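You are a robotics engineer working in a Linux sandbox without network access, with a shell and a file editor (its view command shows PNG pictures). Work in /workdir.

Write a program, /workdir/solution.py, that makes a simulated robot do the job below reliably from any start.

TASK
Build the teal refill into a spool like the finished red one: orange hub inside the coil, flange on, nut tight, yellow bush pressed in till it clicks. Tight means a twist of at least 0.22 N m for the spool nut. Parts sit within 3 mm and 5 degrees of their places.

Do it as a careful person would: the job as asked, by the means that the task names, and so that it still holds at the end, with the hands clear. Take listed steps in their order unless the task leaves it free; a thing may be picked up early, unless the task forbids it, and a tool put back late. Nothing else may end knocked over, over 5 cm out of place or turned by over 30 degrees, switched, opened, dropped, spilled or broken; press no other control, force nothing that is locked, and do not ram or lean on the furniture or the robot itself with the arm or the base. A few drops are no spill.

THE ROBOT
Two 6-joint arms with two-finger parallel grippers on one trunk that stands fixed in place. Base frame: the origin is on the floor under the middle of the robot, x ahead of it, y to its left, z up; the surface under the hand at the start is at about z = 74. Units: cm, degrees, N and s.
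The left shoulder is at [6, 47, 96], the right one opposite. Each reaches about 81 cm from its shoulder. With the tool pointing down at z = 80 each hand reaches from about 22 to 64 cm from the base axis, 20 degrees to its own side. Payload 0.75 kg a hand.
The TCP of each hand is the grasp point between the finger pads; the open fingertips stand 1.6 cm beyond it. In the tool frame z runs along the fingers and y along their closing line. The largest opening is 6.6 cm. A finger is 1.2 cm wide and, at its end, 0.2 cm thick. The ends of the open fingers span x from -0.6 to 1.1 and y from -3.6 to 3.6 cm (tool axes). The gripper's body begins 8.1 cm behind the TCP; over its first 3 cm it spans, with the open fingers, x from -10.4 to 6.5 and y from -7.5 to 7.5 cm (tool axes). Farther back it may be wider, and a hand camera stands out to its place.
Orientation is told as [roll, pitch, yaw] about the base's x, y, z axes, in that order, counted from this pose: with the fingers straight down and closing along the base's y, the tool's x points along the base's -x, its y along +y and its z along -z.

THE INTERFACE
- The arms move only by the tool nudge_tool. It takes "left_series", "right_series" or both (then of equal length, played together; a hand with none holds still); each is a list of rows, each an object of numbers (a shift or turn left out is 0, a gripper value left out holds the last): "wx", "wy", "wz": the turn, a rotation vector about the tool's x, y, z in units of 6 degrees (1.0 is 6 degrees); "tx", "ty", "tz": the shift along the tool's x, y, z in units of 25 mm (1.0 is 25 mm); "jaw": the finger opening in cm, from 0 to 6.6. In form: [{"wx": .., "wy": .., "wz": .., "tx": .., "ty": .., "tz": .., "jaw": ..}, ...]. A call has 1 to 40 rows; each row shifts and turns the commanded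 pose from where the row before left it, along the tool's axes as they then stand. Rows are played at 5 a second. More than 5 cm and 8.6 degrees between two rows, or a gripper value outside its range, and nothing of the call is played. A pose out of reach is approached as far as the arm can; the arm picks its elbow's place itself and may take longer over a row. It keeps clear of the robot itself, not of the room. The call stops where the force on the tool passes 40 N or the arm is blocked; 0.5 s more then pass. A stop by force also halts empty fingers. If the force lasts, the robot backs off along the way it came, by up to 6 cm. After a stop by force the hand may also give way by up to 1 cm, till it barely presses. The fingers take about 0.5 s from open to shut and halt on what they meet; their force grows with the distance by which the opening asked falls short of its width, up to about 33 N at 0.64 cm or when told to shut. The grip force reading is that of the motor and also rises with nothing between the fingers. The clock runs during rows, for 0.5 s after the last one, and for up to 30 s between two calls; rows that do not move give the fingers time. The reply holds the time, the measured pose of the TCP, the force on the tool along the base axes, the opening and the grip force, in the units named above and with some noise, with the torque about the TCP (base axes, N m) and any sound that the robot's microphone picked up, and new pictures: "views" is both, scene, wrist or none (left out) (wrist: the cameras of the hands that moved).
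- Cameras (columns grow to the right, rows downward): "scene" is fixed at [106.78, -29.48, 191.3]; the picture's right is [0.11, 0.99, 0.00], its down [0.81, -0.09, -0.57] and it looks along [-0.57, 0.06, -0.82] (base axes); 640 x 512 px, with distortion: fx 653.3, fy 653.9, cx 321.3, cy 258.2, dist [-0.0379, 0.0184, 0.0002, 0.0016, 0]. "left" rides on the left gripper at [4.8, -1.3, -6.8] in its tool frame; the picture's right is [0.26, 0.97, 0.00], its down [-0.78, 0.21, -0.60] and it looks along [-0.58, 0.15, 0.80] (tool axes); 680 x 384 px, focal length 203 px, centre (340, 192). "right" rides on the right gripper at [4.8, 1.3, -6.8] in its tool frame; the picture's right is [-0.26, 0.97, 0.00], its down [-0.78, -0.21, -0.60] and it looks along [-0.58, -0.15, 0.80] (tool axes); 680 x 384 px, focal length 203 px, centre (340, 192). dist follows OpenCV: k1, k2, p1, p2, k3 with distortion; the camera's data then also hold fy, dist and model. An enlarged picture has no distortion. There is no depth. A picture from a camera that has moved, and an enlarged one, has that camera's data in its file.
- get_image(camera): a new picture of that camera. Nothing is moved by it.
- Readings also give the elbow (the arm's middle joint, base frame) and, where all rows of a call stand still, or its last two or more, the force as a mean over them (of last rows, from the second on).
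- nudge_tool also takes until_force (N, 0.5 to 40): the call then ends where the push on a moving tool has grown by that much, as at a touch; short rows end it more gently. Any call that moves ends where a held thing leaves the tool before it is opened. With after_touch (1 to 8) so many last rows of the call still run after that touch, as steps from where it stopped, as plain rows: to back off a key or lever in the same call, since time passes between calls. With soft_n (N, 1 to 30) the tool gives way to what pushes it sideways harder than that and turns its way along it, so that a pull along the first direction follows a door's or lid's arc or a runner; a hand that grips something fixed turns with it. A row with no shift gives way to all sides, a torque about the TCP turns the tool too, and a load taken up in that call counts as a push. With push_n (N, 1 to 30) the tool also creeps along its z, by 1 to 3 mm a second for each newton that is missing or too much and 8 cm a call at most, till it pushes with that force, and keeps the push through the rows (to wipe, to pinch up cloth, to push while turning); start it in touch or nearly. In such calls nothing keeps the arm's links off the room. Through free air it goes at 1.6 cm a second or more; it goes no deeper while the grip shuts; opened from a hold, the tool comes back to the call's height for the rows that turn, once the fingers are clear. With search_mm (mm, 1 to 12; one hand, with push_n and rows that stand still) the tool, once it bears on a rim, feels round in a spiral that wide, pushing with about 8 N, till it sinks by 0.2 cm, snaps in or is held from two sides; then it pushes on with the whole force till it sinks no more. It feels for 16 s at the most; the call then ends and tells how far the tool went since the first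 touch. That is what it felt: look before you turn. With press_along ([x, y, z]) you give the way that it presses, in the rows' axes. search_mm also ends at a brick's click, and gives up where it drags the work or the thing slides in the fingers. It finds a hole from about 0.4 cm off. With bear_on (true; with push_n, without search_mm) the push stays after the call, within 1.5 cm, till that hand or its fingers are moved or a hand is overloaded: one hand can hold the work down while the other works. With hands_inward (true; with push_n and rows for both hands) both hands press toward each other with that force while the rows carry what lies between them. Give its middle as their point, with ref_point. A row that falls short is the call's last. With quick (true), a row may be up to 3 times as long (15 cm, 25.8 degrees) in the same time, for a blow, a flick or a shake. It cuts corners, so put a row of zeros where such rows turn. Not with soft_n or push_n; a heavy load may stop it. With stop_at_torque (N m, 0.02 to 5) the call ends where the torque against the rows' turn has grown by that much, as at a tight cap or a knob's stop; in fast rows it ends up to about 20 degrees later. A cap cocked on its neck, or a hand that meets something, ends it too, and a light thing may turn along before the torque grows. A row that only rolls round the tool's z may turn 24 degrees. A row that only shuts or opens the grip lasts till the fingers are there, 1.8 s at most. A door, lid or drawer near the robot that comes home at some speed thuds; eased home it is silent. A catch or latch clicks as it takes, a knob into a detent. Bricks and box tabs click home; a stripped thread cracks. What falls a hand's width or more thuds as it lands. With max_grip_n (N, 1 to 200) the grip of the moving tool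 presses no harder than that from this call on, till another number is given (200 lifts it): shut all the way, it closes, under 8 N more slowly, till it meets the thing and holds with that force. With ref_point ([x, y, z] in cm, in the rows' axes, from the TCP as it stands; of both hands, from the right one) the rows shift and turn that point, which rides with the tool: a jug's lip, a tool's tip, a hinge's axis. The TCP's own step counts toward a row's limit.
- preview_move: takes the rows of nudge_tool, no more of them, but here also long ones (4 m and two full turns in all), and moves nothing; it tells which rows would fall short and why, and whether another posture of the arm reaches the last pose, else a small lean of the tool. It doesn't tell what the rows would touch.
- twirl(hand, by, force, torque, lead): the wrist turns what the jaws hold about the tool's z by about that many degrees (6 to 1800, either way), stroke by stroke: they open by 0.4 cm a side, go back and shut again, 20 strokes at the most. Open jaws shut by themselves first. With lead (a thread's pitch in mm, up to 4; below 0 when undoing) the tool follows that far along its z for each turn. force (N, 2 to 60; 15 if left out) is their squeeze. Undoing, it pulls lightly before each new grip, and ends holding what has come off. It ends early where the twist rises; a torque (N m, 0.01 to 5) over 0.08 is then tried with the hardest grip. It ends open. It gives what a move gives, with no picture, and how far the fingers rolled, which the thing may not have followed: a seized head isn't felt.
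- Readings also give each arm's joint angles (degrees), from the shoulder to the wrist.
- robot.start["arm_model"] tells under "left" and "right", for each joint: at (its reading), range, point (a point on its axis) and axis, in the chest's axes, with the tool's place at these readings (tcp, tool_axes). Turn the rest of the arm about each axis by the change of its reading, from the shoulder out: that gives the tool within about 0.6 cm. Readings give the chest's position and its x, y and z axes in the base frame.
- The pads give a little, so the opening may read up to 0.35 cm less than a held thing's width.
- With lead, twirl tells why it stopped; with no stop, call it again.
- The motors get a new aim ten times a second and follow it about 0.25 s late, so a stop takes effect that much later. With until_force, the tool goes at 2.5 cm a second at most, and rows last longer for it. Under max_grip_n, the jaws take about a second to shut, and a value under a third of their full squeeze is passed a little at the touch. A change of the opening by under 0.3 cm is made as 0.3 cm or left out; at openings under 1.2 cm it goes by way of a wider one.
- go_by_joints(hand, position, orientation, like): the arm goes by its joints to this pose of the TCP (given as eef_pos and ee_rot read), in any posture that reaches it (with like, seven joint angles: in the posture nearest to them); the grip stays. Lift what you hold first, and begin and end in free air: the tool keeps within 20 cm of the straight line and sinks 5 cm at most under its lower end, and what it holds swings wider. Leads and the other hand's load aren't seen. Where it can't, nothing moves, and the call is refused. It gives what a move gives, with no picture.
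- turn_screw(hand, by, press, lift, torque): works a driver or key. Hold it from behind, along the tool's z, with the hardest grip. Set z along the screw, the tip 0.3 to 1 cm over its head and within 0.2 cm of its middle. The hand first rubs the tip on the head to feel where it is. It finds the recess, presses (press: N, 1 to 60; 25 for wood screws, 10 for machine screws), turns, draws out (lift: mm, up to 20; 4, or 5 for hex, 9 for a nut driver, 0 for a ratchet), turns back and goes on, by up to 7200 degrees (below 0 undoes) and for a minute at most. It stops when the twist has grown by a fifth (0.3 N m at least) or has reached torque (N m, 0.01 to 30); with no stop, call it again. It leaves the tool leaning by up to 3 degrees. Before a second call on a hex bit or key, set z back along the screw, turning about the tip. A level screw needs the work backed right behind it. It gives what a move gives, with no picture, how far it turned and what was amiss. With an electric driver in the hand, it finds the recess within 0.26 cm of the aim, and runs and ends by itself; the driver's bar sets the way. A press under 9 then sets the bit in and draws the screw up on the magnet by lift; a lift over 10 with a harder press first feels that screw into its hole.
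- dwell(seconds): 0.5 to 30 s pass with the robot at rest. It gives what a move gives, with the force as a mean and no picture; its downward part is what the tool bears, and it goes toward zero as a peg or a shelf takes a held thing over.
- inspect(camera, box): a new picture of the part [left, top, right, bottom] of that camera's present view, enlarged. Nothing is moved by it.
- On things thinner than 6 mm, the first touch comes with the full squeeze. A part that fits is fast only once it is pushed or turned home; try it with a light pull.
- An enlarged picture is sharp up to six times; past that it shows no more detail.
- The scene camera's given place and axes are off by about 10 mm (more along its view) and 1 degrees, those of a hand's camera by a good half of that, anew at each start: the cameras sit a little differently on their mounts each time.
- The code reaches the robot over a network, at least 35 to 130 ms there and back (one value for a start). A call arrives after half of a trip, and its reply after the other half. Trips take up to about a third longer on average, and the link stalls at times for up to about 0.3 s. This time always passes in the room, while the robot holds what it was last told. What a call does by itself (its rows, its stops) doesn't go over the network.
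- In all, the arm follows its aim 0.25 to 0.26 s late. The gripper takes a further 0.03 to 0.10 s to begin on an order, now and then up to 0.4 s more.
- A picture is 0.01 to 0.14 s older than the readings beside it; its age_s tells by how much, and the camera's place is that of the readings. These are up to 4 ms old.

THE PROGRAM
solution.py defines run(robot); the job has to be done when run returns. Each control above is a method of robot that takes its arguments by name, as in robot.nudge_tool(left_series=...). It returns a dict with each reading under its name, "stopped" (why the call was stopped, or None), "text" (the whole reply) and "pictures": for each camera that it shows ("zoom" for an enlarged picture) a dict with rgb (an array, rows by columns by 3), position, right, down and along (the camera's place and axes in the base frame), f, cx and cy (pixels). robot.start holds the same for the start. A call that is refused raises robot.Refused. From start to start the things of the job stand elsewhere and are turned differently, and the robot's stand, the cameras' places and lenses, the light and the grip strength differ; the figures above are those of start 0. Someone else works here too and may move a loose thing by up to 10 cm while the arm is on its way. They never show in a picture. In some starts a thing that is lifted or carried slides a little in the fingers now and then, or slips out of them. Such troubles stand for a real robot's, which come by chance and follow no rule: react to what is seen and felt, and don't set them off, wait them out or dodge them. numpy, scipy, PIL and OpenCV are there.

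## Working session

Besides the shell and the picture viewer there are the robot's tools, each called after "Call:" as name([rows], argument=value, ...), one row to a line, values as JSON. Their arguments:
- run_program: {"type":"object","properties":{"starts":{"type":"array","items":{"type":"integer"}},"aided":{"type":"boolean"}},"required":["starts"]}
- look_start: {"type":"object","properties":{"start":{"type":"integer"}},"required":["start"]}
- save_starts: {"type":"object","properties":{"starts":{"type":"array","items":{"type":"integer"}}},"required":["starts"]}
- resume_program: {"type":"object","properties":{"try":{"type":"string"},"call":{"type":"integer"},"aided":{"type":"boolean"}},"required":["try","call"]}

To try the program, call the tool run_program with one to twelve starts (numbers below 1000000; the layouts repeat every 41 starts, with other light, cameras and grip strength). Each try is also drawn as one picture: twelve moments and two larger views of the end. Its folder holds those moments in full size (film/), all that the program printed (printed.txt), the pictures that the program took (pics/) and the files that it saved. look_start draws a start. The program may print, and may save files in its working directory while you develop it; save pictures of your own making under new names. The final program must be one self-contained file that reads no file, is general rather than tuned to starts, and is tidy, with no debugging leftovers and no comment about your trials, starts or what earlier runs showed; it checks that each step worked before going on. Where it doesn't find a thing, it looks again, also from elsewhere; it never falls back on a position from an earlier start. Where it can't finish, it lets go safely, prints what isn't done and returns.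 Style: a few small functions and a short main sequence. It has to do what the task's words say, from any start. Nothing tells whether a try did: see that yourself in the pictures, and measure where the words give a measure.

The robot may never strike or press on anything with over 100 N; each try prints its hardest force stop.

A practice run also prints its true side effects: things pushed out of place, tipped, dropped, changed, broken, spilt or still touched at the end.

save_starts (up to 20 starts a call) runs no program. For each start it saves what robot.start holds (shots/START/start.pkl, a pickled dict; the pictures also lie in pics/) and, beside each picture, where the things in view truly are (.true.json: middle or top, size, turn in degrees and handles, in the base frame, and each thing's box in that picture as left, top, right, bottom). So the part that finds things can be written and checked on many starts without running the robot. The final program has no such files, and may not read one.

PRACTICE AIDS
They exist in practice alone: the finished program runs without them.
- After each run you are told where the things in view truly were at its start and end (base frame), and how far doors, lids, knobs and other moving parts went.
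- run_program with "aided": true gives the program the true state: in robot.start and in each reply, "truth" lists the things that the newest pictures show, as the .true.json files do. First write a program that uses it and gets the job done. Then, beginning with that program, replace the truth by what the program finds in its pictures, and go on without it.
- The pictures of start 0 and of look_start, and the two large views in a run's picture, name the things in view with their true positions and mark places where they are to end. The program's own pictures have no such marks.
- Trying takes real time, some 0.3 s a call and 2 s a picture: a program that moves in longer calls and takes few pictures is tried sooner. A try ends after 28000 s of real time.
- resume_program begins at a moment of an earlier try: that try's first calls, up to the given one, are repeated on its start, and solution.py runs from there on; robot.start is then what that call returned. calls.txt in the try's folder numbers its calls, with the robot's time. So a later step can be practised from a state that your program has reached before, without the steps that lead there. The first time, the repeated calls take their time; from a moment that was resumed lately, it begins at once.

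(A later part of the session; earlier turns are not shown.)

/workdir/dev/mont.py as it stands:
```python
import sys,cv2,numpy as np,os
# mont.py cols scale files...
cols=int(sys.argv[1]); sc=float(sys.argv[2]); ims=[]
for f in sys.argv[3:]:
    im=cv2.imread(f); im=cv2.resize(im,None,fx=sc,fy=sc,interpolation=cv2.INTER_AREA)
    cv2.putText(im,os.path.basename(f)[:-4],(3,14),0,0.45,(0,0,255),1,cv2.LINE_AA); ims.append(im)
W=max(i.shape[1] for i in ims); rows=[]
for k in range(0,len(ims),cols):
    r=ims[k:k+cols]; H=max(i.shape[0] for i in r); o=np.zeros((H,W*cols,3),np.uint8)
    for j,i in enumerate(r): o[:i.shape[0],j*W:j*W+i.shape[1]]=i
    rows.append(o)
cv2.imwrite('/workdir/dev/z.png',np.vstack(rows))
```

```bash
cd /workdir; grep "^\[3\(2[6-9]\|3[0-5]\)\]" runs/018_start0/calls.log | cut -c1-200; grep "^\[34[5-9]\]\|^\[35[0-3]\]" runs/018_start2/calls.log | cut -c1-200;  grep "^\[3\(39\|4[0-9]\|5[0-9]\)\]" runs/018_start1/calls.log | cut -c1-200; grep "^\[33[0-9]\].*fit" runs/018_start0/log.txt | head -5
```

```text
[326] t419.9 nudge r n4 {'push_n': 22} p[51.65, -25.88, 81.75] r[-2.4, 0.9, 145.5] F[-4.2, -3.1, 26.2] T[-0.41, 0.38, 0.03] gap 4.4 gf 32.3
[327] t421.4 nudge r n4 {'push_n': 22} p[51.67, -25.89, 81.71] r[-2.5, 0.7, 141.2] F[-4.9, -4.2, 25.4] T[-0.44, 0.43, 0.05] gap 4.4 gf 32.2
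[328] t425.2 nudge r n16 {'push_n': 12} p[50.79, -26.69, 81.42] r[0.0, 2.1, -139.9] F[6.7, 2.4, 15.4] T[-0.09, 0.34, 0.29] gap 4.35 gf 30.6
[329] t426.7 nudge r n3  p[50.94, -27.01, 81.44] r[0.0, 2.1, -141.5] F[1.0, -2.3, 14.9] T[0.31, 0.1, 0.11] gap 6.33 gf 0.0
[330] t430.8 nudge r n17  p[50.13, -26.71, 80.25] r[-0.8, 0.1, 171.6] F[4.3, 2.2, 3.6] T[-0.18, 0.24, 0.07] gap 6.35 gf 0.1
[333] t433.1 nudge l n3  p[28.07, 40.29, 96.72] r[-1.1, 0.1, -19.0] F[-1.9, 1.0, 0.0] T[-0.14, -0.17, 0.01] gap 6.0 gf 0.1
[334] t434.7 nudge r n3  p[50.09, -26.73, 80.2] r[-0.7, 0.0, 171.6] F[-2.7, -1.2, 0.1] T[0.19, -0.21, -0.02] gap 6.35 gf 0.0
[335] t436.8 nudge r n7  p[49.69, -26.88, 88.66] r[0.3, -1.7, 171.7] F[1.8, 0.9, -7.0] T[0.06, -0.25, 0.0] gap 6.35 gf 0.1
[345] t421.4 nudge r n4 {'push_n': 22} p[56.14, -32.09, 82.0] r[-0.6, 2.4, 137.7] F[-11.4, -4.1, 27.1] T[-0.16, 0.39, 0.03] gap 4.38 gf 31.7
[346] t422.8 nudge r n4 {'push_n': 22} p[56.15, -32.1, 81.99] r[-0.8, 2.4, 133.8] F[-12.5, -5.4, 26.8] T[-0.16, 0.33, 0.02] gap 4.39 gf 32.2
[347] t426.6 nudge r n16 {'push_n': 12} p[55.17, -32.44, 81.4] r[2.2, 1.0, -144.8] F[6.9, 1.9, 13.9] T[-0.28, 0.2, 0.4] gap 4.36 gf 31.3
[348] t428.0 nudge r n3  p[55.23, -32.88, 81.35] r[2.0, 0.9, -148.2] F[-4.1, -2.2, 12.6] T[0.45, -0.24, 0.08] gap 6.33 gf 0.1
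[349] t432.0 nudge r n17  p[54.41, -32.74, 79.97] r[1.5, 0.6, 165.8] F[3.9, 1.1, 3.0] T[0.0, 0.36, -0.12] gap 6.36 gf 0.0
[352] t434.1 nudge l n3  p[28.12, 40.09, 96.99] r[-2.2, 1.2, -16.4] F[-1.0, 1.3, 0.3] T[-0.1, -0.03, 0.03] gap 6.57 gf 0.2
[353] t435.3 nudge r n3  p[54.41, -32.75, 79.95] r[1.5, 0.6, 165.8] F[1.9, 0.4, 2.0] T[0.06, 0.28, -0.11] gap 6.36 gf 0.0
[339] t424.2 nudge r n4 {'push_n': 22} p[48.98, -23.12, 81.82] r[-2.3, -3.5, 134.0] F[-1.8, -3.1, 25.0] T[-0.31, 0.28, 0.11] gap 4.37 gf 29.5
[340] t428.0 nudge r n16 {'push_n': 12} p[48.24, -23.41, 81.56] r[-3.6, 2.0, -138.0] F[0.4, -2.1, 14.6] T[-0.3, -0.1, 0.46] gap 4.35 gf 29.0
[341] t429.4 nudge r n3  p[47.79, -23.76, 80.45] r[-4.3, 0.4, -140.7] F[-0.8, -1.4, 3.1] T[0.09, -0.12, -0.03] gap 6.45 gf 0.1
[342] t433.4 nudge r n17  p[47.56, -23.8, 80.19] r[-3.0, -3.1, 172.4] F[-4.5, -2.8, 2.7] T[-0.03, 0.03, -0.05] gap 6.45 gf 0.2
[346] t436.0 nudge r n5  p[47.62, -23.33, 81.91] r[-3.2, -2.0, -173.9] F[3.7, 1.8, -7.3] T[0.17, -0.17, -0.09] gap 6.45 gf 0.0
[347] t437.2 nudge r n3  p[47.82, -23.2, 82.36] r[-3.4, -1.4, -174.4] F[8.8, 4.7, -5.5] T[-0.06, 0.27, 0.03] gap 6.45 gf 0.2
[348] t438.5 nudge r n3  p[47.75, -23.2, 82.36] r[-3.4, -1.5, -174.2] F[-7.4, -4.4, 1.2] T[0.13, -0.19, -0.01] gap 6.45 gf 0.0
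[349] t439.7 nudge r n3  p[47.74, -23.21, 82.35] r[-3.3, -1.6, -174.2] F[-6.3, -3.5, 2.5] T[0.04, 0.02, -0.02] gap 6.45 gf 0.1
[350] t441.1 nudge r n3  p[47.78, -23.24, 82.34] r[-3.1, -1.5, -174.3] F[-3.0, -2.5, 4.6] T[0.07, 0.2, 0.07] gap 4.4 gf 31.1
[351] t442.6 nudge r n4 {'push_n': 22} p[48.28, -22.98, 82.16] r[-3.6, -0.2, -177.6] F[-10.5, -6.7, 22.3] T[-0.16, 0.29, 0.21] gap 4.4 gf 30.5
[352] t444.0 nudge r n4 {'push_n': 22} p[48.5, -22.81, 82.04] r[-3.7, 0.3, 179.5] F[-4.6, -3.2, 24.0] T[-0.22, 0.24, 0.3] gap 4.4 gf 30.6
[353] t445.4 nudge r n4 {'push_n': 22} p[48.7, -22.67, 81.96] r[-4.0, 0.6, 176.0] F[-0.9, -1.8, 24.5] T[-0.24, 0.2, 0.42] gap 4.4 gf 30.1
[354] t446.8 nudge r n4 {'push_n': 22} p[48.71, -22.66, 81.89] r[-4.1, 0.4, 173.2] F[-6.1, -4.0, 24.8] T[-0.34, 0.06, 0.6] gap 4.4 gf 31.0
[355] t448.2 nudge r n3  p[48.02, -22.89, 80.15] r[-3.1, -1.4, 169.9] F[2.7, 0.7, 11.8] T[-0.57, 0.23, 0.09] gap 6.41 gf 0.7
[356] t449.6 nudge r n4  p[47.44, -22.97, 82.2] r[-2.5, -2.6, 170.3] F[0.9, 0.0, -7.1] T[0.06, -0.28, 0.04] gap 6.38 gf 0.0
[357] t452.3 nudge r n10  p[47.57, -22.94, 82.42] r[3.5, 0.4, 26.9] F[3.4, 1.1, -6.7] T[0.09, -0.23, 0.02] gap 6.4 gf 0.3
[331]    fit117 wrist flange sh0.17 n22 b0.00 reach1.5 d[-0.54 -0.34 -0.03] tilt[ 2.07 -0.06]
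[332]    fit118 wrist half sh0.39 n22 b0.40 reach1.6 d[-2.42 -0.88  0.22] tilt[-0.1  -0.23]
[339]    fit119 scene flange sh0.94 n217 b0.00 reach1.8 d[ 0.   -0.06 -0.13] tilt[-0.03 -0.03]
```

```bash
cd /workdir; grep -v "fit[01]\|settle" runs/018_start7/log.txt | cut -c1-200 | head -70
```

```text
[14] DRAW_HALF_NEAR half
[14] MOVE_CLOSER right half
[15] PICK right half (np.float64(0.0), 8, 0)
[18] TROUBLE in pick the half is not where it was
[18] TROUBLE in move_closer the half is not where it was
[18] TROUBLE in draw_half_near the half is not where it was
[18] TAKE_STOCK half
[22] SEARCH half
[25] DRAW_HALF_NEAR half
[25] MOVE_CLOSER right half
[26] PICK right half (np.float64(0.0), 8, 0)
[45] SET_DOWN right half [41.5  -7.75 74.  ]
[52] PUT_ON coil
[53] MOVE_CLOSER left coil
[54] PICK left coil (np.float64(15.0), 32, -1)
[72] SET_DOWN left coil [55.75 -2.   74.  ]
[84] PICK right coil (np.float64(30.0), 20, -1)
[97] CARRY_TO_SPOOL right coil
[102]   REL carry_to_spool coil [-0.02  0.03  9.82] [ 0.45 -0.51] | T [0.   0.2  9.89] tilt 0 yaw 23.0; half [41.3, -8.5] yaw -89.0
[102] LOWER right coil
[110]   REL lower coil [ 0.17 -0.08  0.56] [-0.01 -0.26] | T [0.1  0.   0.59] tilt 0 yaw 25.0; half [41.4, -8.4] yaw -89.0
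[115]   REL confirm coil [-0.13  0.02  0.4 ] [-0.15  0.25] | T [-0.1   0.1   0.39] tilt 0 yaw 25.0; half [41.7, -8.5] yaw -88.0
[115] PUT_ON hub
[118] MOVE_CLOSER left hub
[119] PICK left hub (np.float64(0.0), 0, 0)
[139] SET_DOWN left hub [38.5  7.5 74. ]
[151] PICK right hub (np.float64(0.0), 16, 0)
[169] CARRY_TO_SPOOL right hub
[175]   REL carry_to_spool hub [-0.05  0.07  9.66] [0.19 0.3 ] | T [0.  0.2 9.6] tilt 0 yaw -135.0; half [41.7, -8.5] yaw -88.0
[175] LOWER right hub
[186]   REL lower hub [0.01 0.05 1.22] [ 0.15 -0.65] | T [-0.1  0.1  1. ] tilt 0 yaw -136.0; half [41.7, -8.5] yaw -88.0
[192]   REL confirm hub [0.04 0.03 1.07] [-0.14 -0.12] | T [0. 0. 1.] tilt 0 yaw -136.0; half [41.7, -8.4] yaw -88.0
[192] PUT_ON flange
[192] PICK right flange (np.float64(0.0), 0, 0)
[208] CARRY_TO_SPOOL right flange
[214] SEARCH coil
[222] SEARCH coil
[230] SEARCH coil
[232] TROUBLE in carry_to_spool the spool is not seen
[232]   REL carry_to_spool flange [-13.15 -31.75  20.79] [ 1.36 -0.62] | T [-13.4  -31.7   20.93] tilt 2 yaw -66.0; half [41.7, -8.4] yaw -88.0
[232] TROUBLE in put_on the spool is not seen
[232] TAKE_STOCK flange
[237] SET_DOWN right flange [43. 11. 74.]
[239]   !! nudge_tool {} stopped in row 4 (right hand): the force on the tool passed its limit at 40 N (the readings are from after the ['stops so far: 1, the hardest at 40 N']
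[239] TROUBLE in set_down the right hand was stopped: stopped in row 4 (right hand): the force on the tool passed its limit at 40 N (the readings are from after the stop); the commanded pose is now th
[239] TROUBLE in take_stock the right hand was stopped: stopped in row 4 (right hand): the force on the tool passed its limit at 40 N (the readings are from after the stop); the commanded pose is now 
[239] TAKE_STOCK flange
[240]   !! nudge_tool {}  ['stops so far: 1, the hardest at 40 N']
[241]   !! nudge_tool {}  ['stops so far: 1, the hardest at 40 N']
[243]   !! nudge_tool {}  ['stops so far: 1, the hardest at 40 N']
[244]   !! nudge_tool {}  ['stops so far: 1, the hardest at 40 N']
[244] SET_DOWN right flange [42.5  12.25 74.  ]
[245]   !! nudge_tool {}  ['stops so far: 1, the hardest at 40 N']
[246]   !! nudge_tool {}  ['stops so far: 1, the hardest at 40 N']
[247]   !! nudge_tool {}  ['stops so far: 1, the hardest at 40 N']
[248]   !! nudge_tool {}  ['stops so far: 1, the hardest at 40 N']
[249]   !! nudge_tool {}  ['stops so far: 1, the hardest at 40 N']
[250]   !! nudge_tool {}  ['stops so far: 1, the hardest at 40 N']
[251]   !! nudge_tool {}  ['stops so far: 1, the hardest at 40 N']
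[252]   !! nudge_tool {}  ['stops so far: 1, the hardest at 40 N']
[253]   !! nudge_tool {}  ['stops so far: 1, the hardest at 40 N']
[254]   !! nudge_tool {}  ['stops so far: 1, the hardest at 40 N']
[255]   !! nudge_tool {}  ['stops so far: 1, the hardest at 40 N']
[256]   !! nudge_tool {}  ['stops so far: 1, the hardest at 40 N']
[256] SEARCH flange
[258] SEARCH coil
[260] PUT_ON flange
[260] PICK right flange (np.float64(0.0), 0, 0)
[261]   !! nudge_tool {}  ['stops so far: 1, the hardest at 40 N']
[262]   !! nudge_tool {}  ['stops so far: 1, the hardest at 40 N']
```

View /workdir/runs/018_start7/film.png

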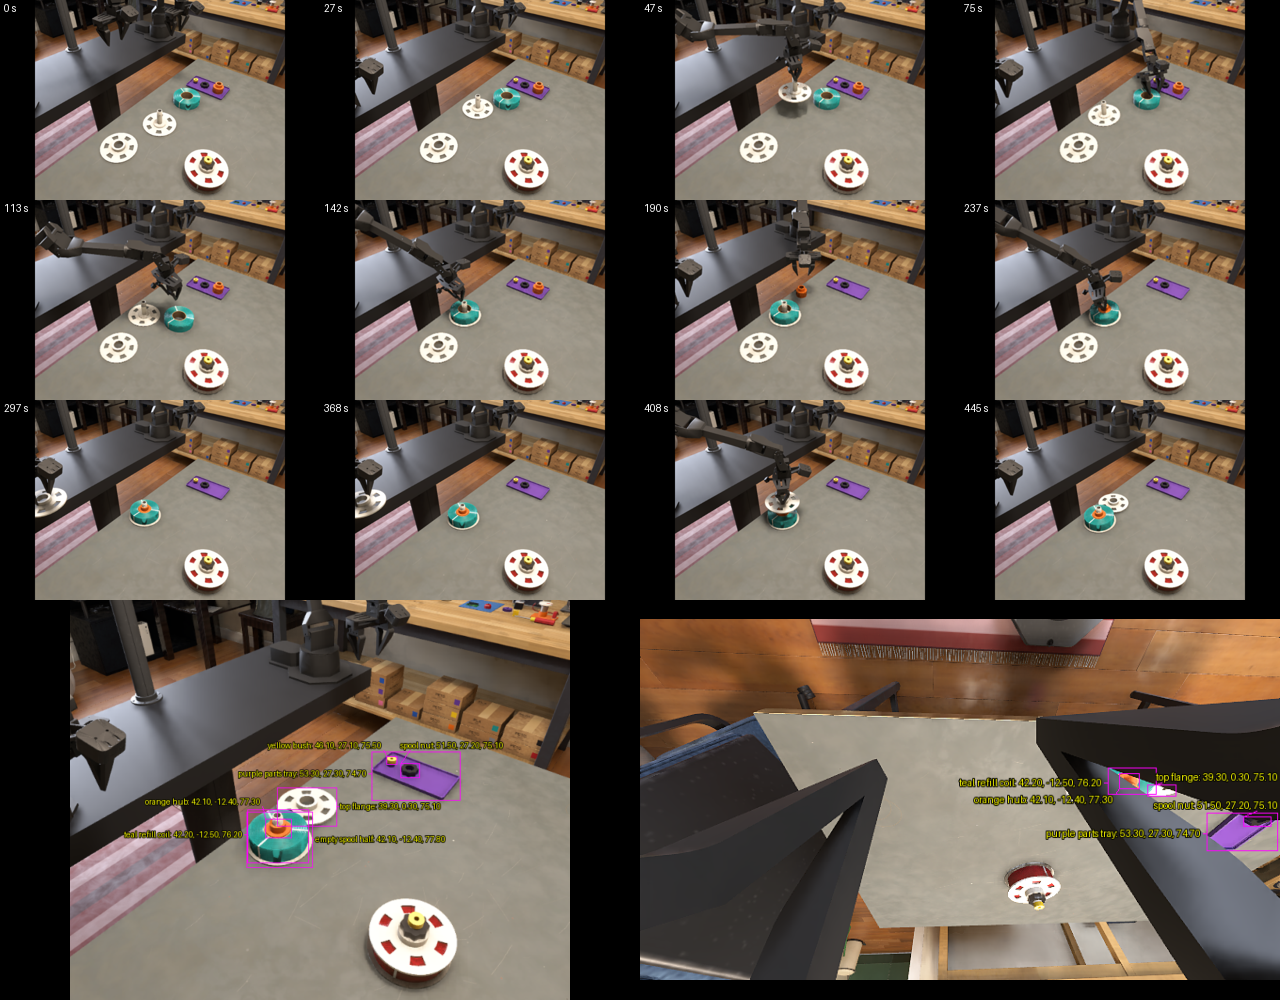

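```bash
cd /workdir; grep "^\[2[01][0-9]\]" runs/018_start7/log.txt | cut -c1-160; grep "^\[2[01][0-9]\]" runs/018_start7/calls.log | cut -c1-160
```

```text
[202]    settle 4: [ 0.15  0.18 -0.03] -> [-0.02 -0.09 -0.05] [ 0.1  0.7 -0.3]
[203]    fit069 wrist flange sh0.93 n215 b1.00 reach0.4 d[ 0.01 -0.    0.01] tilt[-0.07 -0.02]
[206]    fit070 wrist flange sh0.94 n194 b0.98 reach1.1 d[-0.09 -0.02  0.04] tilt[-0.15  0.01]
[208]    fit071 wrist flange sh0.90 n185 b0.84 reach0.7 d[-0. -0. -0.] tilt[-0.09  0.03]
[208] CARRY_TO_SPOOL right flange
[210]    fit072 wrist flange sh0.94 n193 b0.91 reach0.7 d[-0.  0. -0.] tilt[-0.2  -0.12]
[211]    fit073 wrist coil sh1.00 n25 b0.25 reach1.4 d[-0.05  0.08  0.05] tilt[0.04 0.22]
[212]    fit074 wrist half sh1.00 n26 b1.00 reach1.4 d[-0.01  0.01  0.04] tilt[-0.1   0.15]
[214] SEARCH coil
[216]    fit075 scene coil sh0.81 n233 b1.00 reach1.8 d[-0.04  0.11  0.19] tilt[0.02 0.14]
[218]    fit076 wrist flange sh0.96 n197 b0.92 reach0.7 d[-0. -0.  0.] tilt[-0.59  0.77]
[219]    fit077 wrist coil sh1.00 n22 b0.12 reach1.6 d[ 0.01 -0.08  0.11] tilt[-0.06  0.37]
[200] t254.5 nudge r n3  p[46.03, -27.45, 76.32] r[-2.6, 1.0, 26.5] F[-7.5, -3.3, 1.9] T[-0.07, 0.23, -0.08] gap 6.58 gf 0.2
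[201] t255.7 nudge r n3  p[45.91, -27.52, 76.2] r[-2.6, 1.0, 26.3] F[12.0, 6.8, -7.6] T[-0.07, 0.31, -0.1] gap 6.58 gf 0.1
[202] t256.9 nudge r n3  p[45.96, -27.47, 76.39] r[-2.6, 0.8, 27.0] F[12.2, 5.7, -7.5] T[0.07, 0.0, -0.11] gap 6.58 gf 0.1
[204] t258.6 nudge r n3  p[45.89, -27.55, 76.44] r[-2.7, 1.1, 27.4] F[7.4, 4.3, -1.4] T[0.04, 0.14, -0.12] gap 4.85 gf 31.1
[205] t260.1 nudge r n5  p[45.93, -27.61, 79.39] r[-2.9, 1.1, 27.2] F[0.4, -0.3, -8.7] T[0.07, -0.32, 0.09] gap 4.85 gf 31.0
[207] t262.3 nudge r n6  p[46.0, -27.64, 85.92] r[-3.1, 1.1, 27.1] F[0.5, 0.3, -9.2] T[0.13, -0.32, -0.01] gap 4.85 gf 31.2
[209] t265.0 nudge r n9  p[49.57, -15.19, 86.02] r[-3.5, 0.9, 36.4] F[-14.7, -10.8, -0.5] T[0.16, -0.31, 0.02] gap 4.85 gf 30.9
[213] t267.3 nudge r n4  p[49.45, -15.27, 89.52] r[-3.6, 1.4, 36.3] F[3.2, 1.1, -7.4] T[0.15, -0.27, 0.01] gap 4.85 gf 31.5
[214] t270.7 nudge r n14  p[28.74, -40.59, 97.38] r[-2.2, -0.2, 16.0] F[8.8, 4.2, -0.3] T[-0.02, -0.32, 0.0] gap 4.85 gf 30.7
[217] t276.1 nudge r n20  p[49.1, -15.34, 85.32] r[-3.4, 1.8, 34.8] F[-14.7, -10.9, -0.5] T[0.16, -0.25, 0.0] gap 4.85 gf 30.9
```

```bash
cd /workdir; python3 dev/mont.py 2 0.9 runs/018_start7/fit072.jpg runs/018_start7/fit073.jpg runs/018_start7/fit074.jpg runs/018_start7/fit077.jpg; grep -A5 "CARRY_TO_SPOOL" runs/018_start[012]/log.txt | grep "wrist \(half\|coil\|flange\)" | cut -c10-110
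```

```text
start0/log.txt-[67]    fit027 wrist coil sh0.92 n207 b0.97 reach1.0 d[-0.   -0.03 -0.02] tilt[1.11 0.
start0/log.txt-[68]    fit028 wrist half sh0.83 n162 b1.00 reach1.8 d[ 0.24  0.13 -0.12] tilt[-0.08  
start0/log.txt-[70]    fit029 wrist coil sh0.91 n207 b0.90 reach1.0 d[0.   0.01 0.01] tilt[-0.44 -0.2
start0/log.txt-[141]    fit049 wrist coil sh0.73 n140 b0.93 reach1.5 d[-0.31 -0.2  -0.05] tilt[-2.42 
start0/log.txt-[142]    fit050 wrist half sh0.95 n119 b1.00 reach0.4 d[ 0.1   0.12 -0.1 ] tilt[ 0.26 
start0/log.txt-[180]    fit065 wrist flange sh0.86 n194 b0.77 reach0.7 d[ 0. -0. -0.] tilt[-0.25  0.3
start0/log.txt-[181]    fit066 wrist coil sh0.81 n34 b0.38 reach1.4 d[-0.02  0.14 -0.31] tilt[-0.58 -
start0/log.txt-[182]    fit067 wrist half sh0.97 n58 b1.00 reach1.4 d[-0.14 -0.14  0.01] tilt[-0.27 -
start0/log.txt-[184]    fit068 wrist flange sh0.91 n206 b0.88 reach0.7 d[-0.  0.  0.] tilt[-0.46  0.0
start0/log.txt-[244]    fit091 wrist flange sh0.80 n141 b1.00 reach1.4 d[-0.1   0.   -0.15] tilt[ 0.1
start0/log.txt-[245]    fit092 wrist half sh0.98 n60 b1.00 reach0.5 d[-0.06  0.03  0.02] tilt[0.01 0.
start1/log.txt-[54]    fit022 wrist coil sh0.85 n181 b1.00 reach0.9 d[ 0.01 -0.01  0.01] tilt[ 0.45 -
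start1/log.txt-[55]    fit023 wrist half sh0.91 n188 b1.00 reach1.7 d[-0.65  0.28  0.03] tilt[0.05 0.
start1/log.txt-[57]    fit024 wrist coil sh0.86 n184 b1.00 reach0.9 d[ 0. -0. -0.] tilt[ 0.27 -0.29]
start1/log.txt-[128]    fit044 wrist coil sh0.93 n182 b0.97 reach1.6 d[-0.16  0.03 -0.11] tilt[0.07 0
start1/log.txt-[129]    fit045 wrist half sh0.90 n120 b1.00 reach0.4 d[ 0.    0.01 -0.01] tilt[-0.11 
start1/log.txt-[165]    fit060 wrist flange sh0.93 n218 b0.91 reach0.7 d[-0.  0. -0.] tilt[-0.23 -0.1
start1/log.txt-[166]    fit061 wrist coil sh0.80 n40 b0.62 reach1.4 d[ 0.14  0.09 -0.16] tilt[-0.97 -
start1/log.txt-[167]    fit062 wrist half sh0.96 n55 b1.00 reach0.4 d[-0.06  0.    0.03] tilt[0.11 0.
start1/log.txt-[169]    fit063 wrist flange sh0.94 n220 b0.91 reach0.7 d[ 0.  0. -0.] tilt[-0.46 -0.0
start1/log.txt-[246]    fit090 wrist flange sh0.86 n178 b1.00 reach1.3 d[-0.12 -0.07 -0.17] tilt[-0.0
start1/log.txt-[247]    fit091 wrist half sh0.98 n63 b1.00 reach0.5 d[ 0.1  -0.03 -0.02] tilt[-0.25  
start1/log.txt-[414]    fit140 wrist flange sh0.92 n143 b0.00 reach1.4 d[-0.17 -0.11  0.04] tilt[0.12
start1/log.txt-[415]    fit141 wrist half sh0.98 n52 b1.00 reach0.3 d[-0.13  0.02 -0.03] tilt[-0.19 -
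start2/log.txt-[28]    fit015 wrist coil sh0.86 n160 b1.00 reach0.9 d[ 0.02 -0.01 -0.02] tilt[ 0.47 -
start2/log.txt-[29]    fit016 wrist half sh0.99 n136 b1.00 reach2.1 d[ 0.86 -0.29  0.08] tilt[0.07 0.
start2/log.txt-[31]    fit017 wrist coil sh0.83 n156 b0.98 reach0.9 d[ 0. -0. -0.] tilt[ 0.28 -0.15]
start2/log.txt-[119]    fit047 wrist coil sh0.64 n126 b0.91 reach1.6 d[ 0.04 -0.24  0.29] tilt[-2.13 
start2/log.txt-[120]    fit048 wrist half sh0.93 n108 b1.00 reach0.4 d[ 0.05  0.2  -0.02] tilt[0.69 0
start2/log.txt-[166]    fit067 wrist flange sh0.90 n206 b0.91 reach0.7 d[-0.07 -0.   -0.61] tilt[-0.3
start2/log.txt-[167]    fit068 wrist coil sh0.86 n30 b0.00 reach1.3 d[ 0.03  0.14 -0.12] tilt[-1.07 -
start2/log.txt-[168]    fit069 wrist half sh0.97 n58 b1.00 reach1.3 d[-0.09 -0.03  0.01] tilt[-0.01  
start2/log.txt-[170]    fit070 wrist flange sh0.94 n217 b0.98 reach0.7 d[ 0.01 -0.   -0.04] tilt[-0.2
start2/log.txt-[256]    fit097 wrist flange sh0.86 n184 b1.00 reach1.4 d[-0.06  0.06  0.1 ] tilt[0.08
start2/log.txt-[257]    fit098 wrist half sh0.95 n59 b1.00 reach0.5 d[-0.03 -0.    0.05] tilt[0.02 0.
```

View /workdir/dev/z.png

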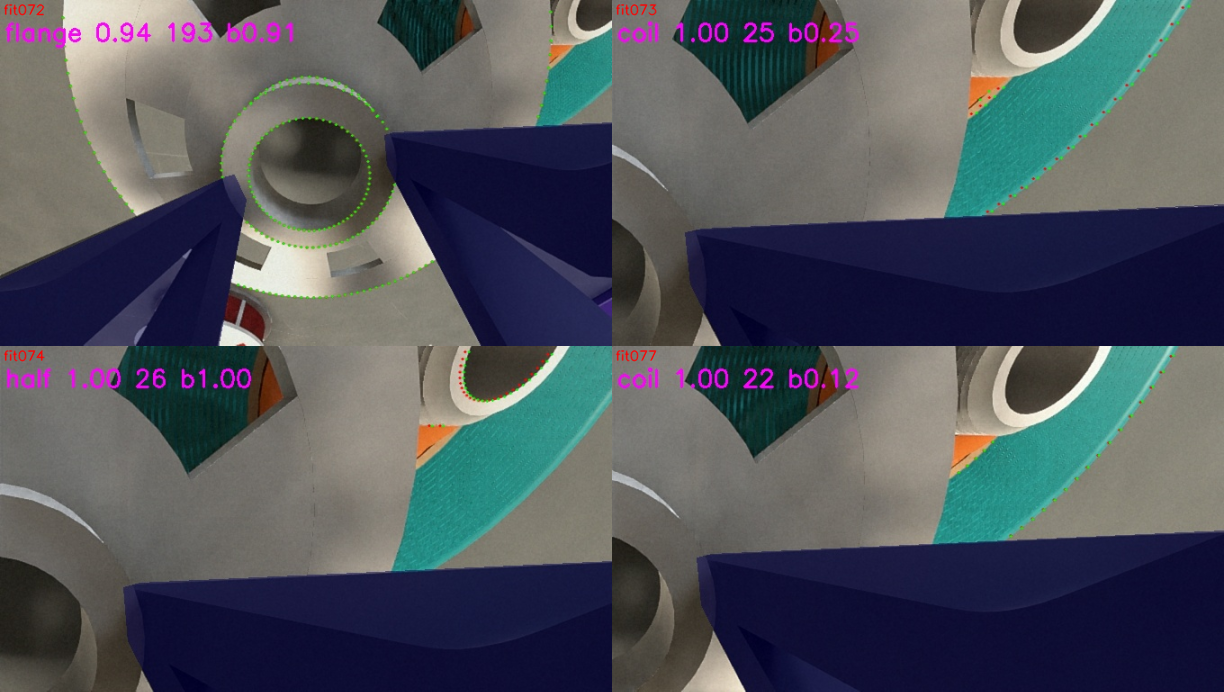

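```bash
cd /workdir; sed -n '/^\[417\] LOWER/,/^\[470\]/p' runs/018_start1/log.txt | cut -c1-150; grep "^\[4\(1[7-9]\|[2-6][0-9]\)\]" runs/018_start1/calls.log | cut -c1-150
```

```text
[417] LOWER right bush
[419]    fit143 wrist bush sh0.91 n96 b0.78 reach0.7 d[-0.   -0.01  0.01] tilt[-0.21  0.02]
[420]    fit144 wrist flange sh0.95 n158 b0.00 reach0.5 d[ 0.05 -0.02 -0.  ] tilt[0.25 0.13]
[421]    fit145 wrist half sh1.00 n20 b1.00 reach0.3 d[-0.08  0.    0.02] tilt[-0.23 -0.23]
[423]    settle 2: [-0.13 -0.07 -0.08] -> [0.06 0.02 0.11] [0.2 0.  0.2]
[425]    fit146 wrist bush sh0.89 n94 b0.82 reach0.7 d[0. 0. 0.] tilt[ 0.04 -0.3 ]
[428]    fit147 wrist bush sh0.92 n97 b0.87 reach0.7 d[ 0.01 -0.   -0.  ] tilt[-0.28  0.  ]
[429]    fit148 wrist flange sh0.96 n165 b0.00 reach1.1 d[0.05 0.01 0.01] tilt[0.25 0.16]
[430]    fit149 wrist half sh0.00 n0 b0.00 reach0.3 d[0. 0. 0.] tilt[-0.02  0.  ]
[434]    settle 4: [0.16 0.09 0.11] -> [0.   0.   0.06] [0.2 0.3 0.3]
[436]    fit150 wrist bush sh0.89 n94 b0.78 reach0.7 d[-0.01  0.    0.01] tilt[ 0.3  -1.02]
[439]    fit151 wrist bush sh0.91 n96 b0.84 reach0.7 d[ 0. -0. -0.] tilt[ 0.13 -0.02]
[440]    fit152 wrist flange sh0.98 n166 b0.00 reach1.1 d[ 0.03  0.04 -0.  ] tilt[0.24 0.13]
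[441]    fit153 wrist half sh0.00 n0 b0.00 reach0.3 d[0. 0. 0.] tilt[-0.02  0.  ]
[442]    settle 1: [ 0.06 -0.12  0.03] -> [ 0.    0.02 -0.01] [ 0.1  0.  -0.3]
[444]    fit154 wrist bush sh0.88 n93 b0.76 reach0.7 d[ 0.02  0.   -0.01] tilt[ 0.14 -0.29]
[444]   REL lower bush [-0.04 -0.01  6.68] [ 0.15 -0.28] | T [ 0.  -0.1  6.7] tilt 0 yaw -131.0; half [46.6, -24.9] yaw 61.0
[448]    fit155 wrist flange sh0.95 n175 b0.00 reach1.6 d[ 0.03 -0.03 -0.  ] tilt[0.15 0.15]
[449]    fit156 wrist half sh0.00 n0 b0.00 reach0.3 d[0. 0. 0.] tilt[-0.02  0.  ]
[450]    fit157 wrist bush sh0.83 n118 b0.80 reach1.1 d[-0.1   0.06  0.04] tilt[-0.09  0.81]
[450]   REL confirm bush [-0.13  0.04  6.72] [-0.07  0.78] | T [ 0.  -0.1  6.7] tilt 0 yaw -131.0; half [46.6, -24.9] yaw 61.0
[450] PRESS_IN bush
[453]    fit158 wrist flange sh0.95 n194 b0.00 reach0.4 d[0.01 0.03 0.03] tilt[0.14 0.1 ]
[454]    fit159 wrist half sh0.00 n0 b0.00 reach0.3 d[0. 0. 0.] tilt[-0.02  0.  ]
[456]    fit160 wrist flange sh0.95 n176 b0.00 reach0.4 d[-0.01 -0.01 -0.  ] tilt[0.15 0.07]
[457]    fit161 wrist half sh0.00 n0 b0.00 reach0.3 d[0. 0. 0.] tilt[-0.02  0.  ]
[462]    settle 3: [-0.13  0.04 -0.15] -> [ 0.08 -0.04  0.1 ] [ 0.3  0.1 -0.5]
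[463]   !! nudge_tool {'push_n': 10}  ['heard: snap']
[469] TROUBLE in press_in the bush did not click
[469] TAKE_STOCK bush
[473] SEARCH flange
[475]    fit162 scene flange sh0.94 n215 b0.00 reach1.8 d[ 0.09 -0.05 -0.03] tilt[ 0.01 -0.01]
[476]    fit163 scene flange sh0.11 n10 b0.00 reach1.8 d[-1.21  1.85 -2.06] tilt[ 1.03 -0.56]
[477]    fit164 scene flange sh0.19 n60 b0.12 reach1.8 d[ 0.61 -5.    3.69] tilt[ 0.76 -0.57]
[478]    fit165 scene flange sh0.10 n10 b0.00 reach1.8 d[-0.26  1.53 -2.06] tilt[0.23 0.1 ]
[479]    fit166 scene flange sh0.08 n26 b0.00 reach1.8 d[ 0.84 -4.15  4.45] tilt[-2.18 -1.04]
[482]    fit167 wrist flange sh0.93 n206 b0.00 reach1.8 d[0.04 0.05 0.09] tilt[ 0.34 -0.03]
[483]    fit168 wrist flange sh0.62 n26 b0.00 reach1.8 d[ 1.74 -1.28 -1.79] tilt[0.68 2.55]
[484]    fit169 wrist flange sh0.06 n14 b0.08 reach1.8 d[-1.72  3.31  1.6 ] tilt[ 0.9  -1.42]
[485]    fit170 wrist flange sh0.11 n30 b0.09 reach1.8 d[2.99 2.26 1.57] tilt[-1.36 -0.41]
[486]    fit171 wrist flange sh0.08 n7 b0.00 reach1.8 d[ 0.36 -2.35 -1.91] tilt[0.29 0.13]
[490]    fit172 wrist flange sh0.90 n189 b0.00 reach1.8 d[-0.05  0.11  0.05] tilt[ 0.15 -0.06]
[491]    fit173 wrist flange sh1.00 n52 b0.00 reach1.8 d[0.24 0.07 0.14] tilt[0.13 0.03]
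[492]    fit174 wrist flange sh0.07 n15 b0.00 reach1.8 d[ 2.63 -2.04  1.02] tilt[-1.07  1.37]
[493]    fit175 wrist flange sh0.05 n11 b0.00 reach1.8 d[ 0.25 -0.03 -0.09] tilt[0.47 0.34]
[494]    fit176 wrist flange sh0.11 n31 b0.00 reach1.8 d[-2.52  2.88  1.06] tilt[1.2 1.9]
[498]    fit177 wrist flange sh0.07 n19 b0.06 reach1.8 d[-2.37  1.57  0.44] tilt[ 2.16 -3.37]
[499]    fit178 wrist flange sh0.00 n0 b0.00 reach1.8 d[0. 0. 0.] tilt[0.14 0.04]
[500]    fit179 wrist flange sh0.15 n39 b0.12 reach1.8 d[1.55 0.56 1.52] tilt[0.96 1.89]
[501]    fit180 wrist flange sh0.34 n24 b0.00 reach1.8 d[-0.04 -2.11 -1.1 ] tilt[1.01 2.83]
[502]    fit181 wrist flange sh0.00 n0 b0.00 reach1.8 d[0. 0. 0.] tilt[0.14 0.04]
[503] TROUBLE in search the flange cannot be found
[503] TROUBLE in take_stock the flange cannot be found
[503] TAKE_STOCK bush
[505] SEARCH flange
[507]    fit182 scene flange sh0.93 n214 b0.00 reach1.8 d[ 0.08 -0.05 -0.04] tilt[ 0.01 -0.01]
[508]    fit183 scene flange sh0.18 n57 b0.19 reach1.8 d[ 0.35 -4.35  3.34] tilt[ 0.97 -0.31]
[509]    fit184 scene flange sh0.07 n18 b0.00 reach1.8 d[ 1.11 -2.19  0.3 ] tilt[1.04 0.93]
[510]    fit185 scene flange sh0.10 n10 b0.00 reach1.8 d[-0.25  1.53 -2.01] tilt[ 0.38 -0.15]
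[511]    fit186 scene flange sh0.07 n22 b0.00 reach1.8 d[ 0.98 -4.66  5.08] tilt[-3.13 -0.98]
[514]    fit187 wrist flange sh0.92 n186 b0.00 reach1.8 d[ 0.05 -0.18  0.08] tilt[ 0.38 -0.03]
[515]    fit188 wrist flange sh0.21 n7 b0.00 reach1.8 d[ 0.96 -0.   -0.81] tilt[-0.23  1.65]
[516]    fit189 wrist flange sh0.07 n6 b0.00 reach1.8 d[ 4.67  3.77 -1.82] tilt[1.46 0.03]
[517]    fit190 wrist flange sh0.07 n13 b0.00 reach1.8 d[ 4.85  2.8  -0.  ] tilt[2.71 0.07]
[518]    fit191 wrist flange sh0.06 n2 b0.00 reach1.8 d[ 0.6  -0.52 -3.29] tilt[0.28 0.03]
[522]    fit192 wrist flange sh0.93 n198 b0.00 reach1.8 d[-0.05 -0.14  0.03] tilt[ 0.15 -0.07]
[523]    fit193 wrist flange sh0.12 n16 b0.00 reach1.8 d[ 5.34 -2.7  -0.42] tilt[-1.11 -0.32]
[524]    fit194 wrist flange sh0.82 n96 b0.33 reach1.8 d[3.1  1.8  0.05] tilt[0.04 0.  ]
[525]    fit195 wrist flange sh0.00 n0 b0.00 reach1.8 d[0. 0. 0.] tilt[0.14 0.04]
[526]    fit196 wrist flange sh0.13 n21 b0.08 reach1.8 d[-0.81 -1.1  -1.37] tilt[0.84 1.07]
[530]    fit197 wrist flange sh0.10 n19 b0.00 reach1.8 d[ 0.27  0.67 -0.18] tilt[1.88 1.85]
[531]    fit198 wrist flange sh0.00 n0 b0.00 reach1.8 d[0. 0. 0.] tilt[0.14 0.04]
[532]    fit199 wrist flange sh0.00 n0 b0.00 reach1.8 d[0. 0. 0.] tilt[0.14 0.04]
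[533]    fit200 wrist flange sh0.00 n0 b0.00 reach1.8 d[0. 0. 0.] tilt[0.14 0.04]
[534]    fit201 wrist flange sh0.09 n22 b0.03 reach1.8 d[-0.76 -4.44  4.83] tilt[-4.56 -1.2 ]
[535] TROUBLE in search the flange cannot be found
[535] TROUBLE in take_stock the flange cannot be found
[535] TAKE_STOCK bush
[537] SEARCH flange
[539]    fit202 scene flange sh0.94 n215 b0.00 reach1.8 d[ 0.08 -0.05 -0.03] tilt[ 0.01 -0.01]
[540]    fit203 scene flange sh0.28 n33 b0.17 reach1.8 d[-0.14  2.54 -0.78] tilt[3.07 1.23]
[541]    fit204 scene flange sh0.07 n19 b0.00 reach1.8 d[ 0.94 -1.89  0.17] tilt[ 0.64 -0.05]
[542]    fit205 scene flange sh0.10 n10 b0.00 reach1.8 d[-0.26  1.48 -1.96] tilt[ 0.11 -0.22]
[543]    fit206 scene flange sh0.08 n25 b0.00 reach1.8 d[ 0.93 -4.54  5.04] tilt[-3.03 -0.26]
[546]    fit207 wrist flange sh0.94 n193 b0.00 reach1.8 d[ 0.05 -0.18  0.11] tilt[ 0.36 -0.02]
[547]    fit208 wrist flange sh0.12 n4 b0.00 reach1.8 d[ 0.81  0.18 -0.5 ] tilt[-0.47  1.7 ]
[548]    fit209 wrist flange sh0.04 n6 b0.00 reach1.8 d[-0.19  2.98 -1.3 ] tilt[ 1.23 -0.95]
[549]    fit210 wrist flange sh0.08 n15 b0.15 reach1.8 d[-0.79  1.87  0.13] tilt[ 2.62 -1.24]
[550]    fit211 wrist flange sh0.06 n10 b0.00 reach1.8 d[ 6.76  4.96 -0.93] tilt[3.21 1.1 ]
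[554]    fit212 wrist flange sh0.91 n191 b0.00 reach1.8 d[-0.06 -0.13  0.01] tilt[ 0.16 -0.08]
[555]    fit213 wrist flange sh0.79 n102 b0.26 reach1.8 d[2.86 1.55 0.05] tilt[ 0.09 -0.06]
[556]    fit214 wrist flange sh0.13 n11 b0.00 reach1.8 d[ 7.43 -3.61 -2.34] tilt[-0.89  0.2 ]
[557]    fit215 wrist flange sh0.00 n0 b0.00 reach1.8 d[0. 0. 0.] tilt[0.14 0.04]
[558]    fit216 wrist flange sh0.08 n21 b0.00 reach1.8 d[-1.81  0.32  0.84] tilt[-0.94  3.9 ]
[562]    fit217 wrist flange sh0.00 n0 b0.00 reach1.8 d[0. 0. 0.] tilt[0.14 0.04]
[563]    fit218 wrist flange sh0.11 n21 b0.00 reach1.8 d[ 0.24  1.01 -0.23] tilt[-0.74  1.44]
[564]    fit219 wrist flange sh0.00 n0 b0.00 reach1.8 d[0. 0. 0.] tilt[0.14 0.04]
[565]    fit220 wrist flange sh0.00 n0 b0.00 reach1.8 d[0. 0. 0.] tilt[0.14 0.04]
[566]    fit221 wrist flange sh0.12 n15 b0.21 reach1.8 d[ 1.28 -0.68 -0.6 ] tilt[0.55 1.38]
[567] TROUBLE in search the flange cannot be found
[567] TROUBLE in take_stock the flange cannot be found
[418] t531.7 nudge r n4  p[46.83, -25.09, 85.06] r[3.4, 0.4, 17.7] F[0.6, 0.7, 5.1] T[-0.15, 0.2, 0.07] gap 2.21 gf 31.0
[422] t533.9 nudge r n3  p[46.62, -25.2, 84.76] r[3.4, 0.7, 17.7] F[3.8, 1.8, 2.9] T[-0.17, 0.2, 0.04] gap 2.21 gf 31.1
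[423] t535.1 nudge r n3  p[46.65, -25.16, 84.84] r[3.5, 0.4, 17.4] F[10.9, 5.5, -4.6] T[-0.1, 0.22, 0.03] gap 2.21 gf 31.3
[424] t536.9 nudge r n5 {'until_force': 22} p[46.73, -25.15, 84.61] r[3.5, 0.2, 17.3] F[-4.2, -2.8, 10.1] T[-0.18, 0.25, 0.01] gap 2.21 gf 30.8
[426] t538.6 nudge r n3  p[46.71, -25.16, 84.81] r[3.4, 0.5, 17.4] F[1.8, 0.7, -6.7] T[0.14, -0.19, -0.03] gap 2.21 gf 30.8
[427] t539.8 nudge r n3  p[46.57, -25.24, 84.85] r[3.4, 0.6, 17.4] F[13.2, 6.8, -4.0] T[-0.11, 0.21, 0.06] gap 2.21 gf 31.2
[431] t541.9 nudge r n3  p[46.8, -25.11, 85.07] r[3.5, 0.2, 17.4] F[1.3, 0.5, -6.6] T[0.04, -0.09, -0.01] gap 2.21 gf 30.7
[432] t543.1 nudge r n3  p[46.89, -25.08, 85.11] r[3.5, -0.1, 17.4] F[-9.6, -5.0, 1.1] T[0.12, -0.23, -0.01] gap 2.21 gf 31.5
[433] t544.3 nudge r n3  p[46.65, -25.19, 84.93] r[3.4, 0.5, 16.7] F[0.9, 1.5, 1.7] T[0.01, 0.06, 0.01] gap 2.21 gf 31.3
[434] t545.5 nudge r n3  p[46.74, -25.14, 84.89] r[3.5, 0.3, 17.0] F[-8.6, -4.8, 2.8] T[-0.13, 0.23, -0.02] gap 2.21 gf 31.0
[435] t547.3 nudge r n6 {'until_force': 22} p[46.94, -25.08, 84.6] r[3.6, -0.6, 17.1] F[1.1, 0.0, 15.2] T[-0.27, 0.3, 0.05] gap 2.21 gf 31.1
[437] t548.9 nudge r n3  p[46.89, -25.11, 84.79] r[3.5, -0.1, 17.2] F[-1.4, -1.0, -4.6] T[0.16, -0.23, -0.02] gap 2.21 gf 31.1
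[438] t550.1 nudge r n3  p[46.72, -25.02, 84.89] r[3.8, 0.4, 17.1] F[1.4, 0.7, -5.0] T[0.03, -0.3, -0.01] gap 2.21 gf 31.0
[442] t552.2 nudge r n3  p[46.79, -25.13, 84.96] r[3.8, 0.4, 17.2] F[-2.4, -0.9, -4.8] T[0.03, -0.29, 0.01] gap 2.21 gf 31.1
[443] t554.4 nudge r n6 {'until_force': 22} p[46.73, -25.17, 83.74] r[3.8, 0.4, 17.2] F[0.7, 0.4, 4.7] T[-0.13, 0.21, 0.01] gap 2.21 gf 31.4
[445] t556.2 nudge r n3  p[46.7, -25.26, 83.62] r[3.8, 0.6, 17.0] F[-1.8, 0.4, 2.9] T[0.05, 0.01, -0.01] gap 3.61 gf 0.1
[446] t557.8 nudge r n5  p[46.8, -25.19, 85.95] r[3.9, 0.9, 16.9] F[0.6, 0.6, -7.0] T[0.18, -0.2, -0.05] gap 3.61 gf 0.0
[447] t559.0 nudge r n3  p[46.77, -25.22, 87.01] r[3.9, 0.9, 17.0] F[1.0, 0.5, -7.3] T[0.19, -0.21, -0.06] gap 3.61 gf 0.1
[451] t561.5 nudge r n3  p[46.83, -25.22, 87.11] r[3.9, 0.8, 17.0] F[4.3, 2.5, -6.0] T[-0.04, 0.03, -0.02] gap 4.51 gf 0.0
[452] t562.7 nudge r n3  p[46.53, -25.16, 88.58] r[3.9, 1.3, 18.7] F[2.3, 1.2, -7.6] T[0.17, -0.23, -0.1] gap 4.51 gf 0.1
[455] t564.7 nudge r n4  p[46.67, -25.13, 86.2] r[3.8, 1.0, 19.2] F[-0.8, -0.5, 3.5] T[-0.06, 0.21, 0.0] gap 4.51 gf 0.1
[458] t566.6 nudge r n3  p[46.63, -25.14, 86.1] r[3.8, 1.1, 19.2] F[-2.6, -1.9, 1.3] T[0.03, 0.03, -0.05] gap 1.32 gf 0.0
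[459] t568.0 nudge r n4  p[47.11, -25.05, 84.89] r[3.4, 1.1, 18.3] F[-6.8, -3.8, 2.8] T[-0.19, 0.21, 0.1] gap 1.32 gf 0.0
[460] t569.2 nudge r n3  p[47.19, -24.96, 84.9] r[3.4, 0.8, 18.1] F[-3.2, -1.9, 3.3] T[-0.1, 0.24, 0.05] gap 1.32 gf 0.1
[461] t570.5 nudge r n3  p[46.77, -25.08, 84.48] r[3.3, 1.5, 18.1] F[2.1, 0.1, 3.6] T[0.0, 0.04, 0.02] gap 1.32 gf 0.1
[462] t571.7 nudge r n3  p[46.9, -24.97, 84.64] r[3.4, 1.2, 18.9] F[0.7, 1.2, -5.9] T[-0.04, 0.05, -0.03] gap 1.32 gf 0.0
[463] t573.9 nudge r n8 {'push_n': 10} p[47.67, -24.54, 84.32] r[3.6, -1.3, 19.2] F[-1.4, -2.1, 15.2] T[-0.22, 0.34, 0.05] gap 1.32 gf 0.1
[464] t576.1 nudge r n8 {'push_n': 15} p[47.71, -24.52, 84.32] r[3.7, -1.4, 19.2] F[-4.1, -2.0, 16.5] T[-0.13, 0.11, 0.09] gap 1.32 gf 0.1
[465] t578.3 nudge r n8 {'push_n': 20} p[47.87, -24.46, 84.32] r[3.7, -2.0, 19.1] F[-4.2, -3.0, 21.7] T[-0.17, 0.22, 0.09] gap 1.32 gf 0.0
[466] t580.5 nudge r n8 {'push_n': 24} p[48.05, -24.35, 84.32] r[3.8, -2.6, 19.1] F[-6.7, -4.4, 26.9] T[-0.27, 0.28, 0.09] gap 1.32 gf 0.1
[467] t582.7 nudge r n8 {'push_n': 28} p[48.19, -24.28, 84.3] r[3.9, -3.1, 19.1] F[-6.9, -4.4, 33.0] T[-0.45, 0.49, 0.11] gap 1.32 gf 0.1
[468] t584.1 nudge r n4  p[47.22, -24.58, 84.36] r[3.8, 0.0, 19.4] F[0.9, 1.0, -0.3] T[0.04, -0.28, 0.02] gap 1.32 gf 0.1
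[469] t585.5 nudge r n3  p[47.12, -24.54, 84.36] r[3.8, 0.2, 19.5] F[-4.4, -3.2, -0.8] T[0.16, -0.19, -0.07] gap 4.51 gf 0.1
```

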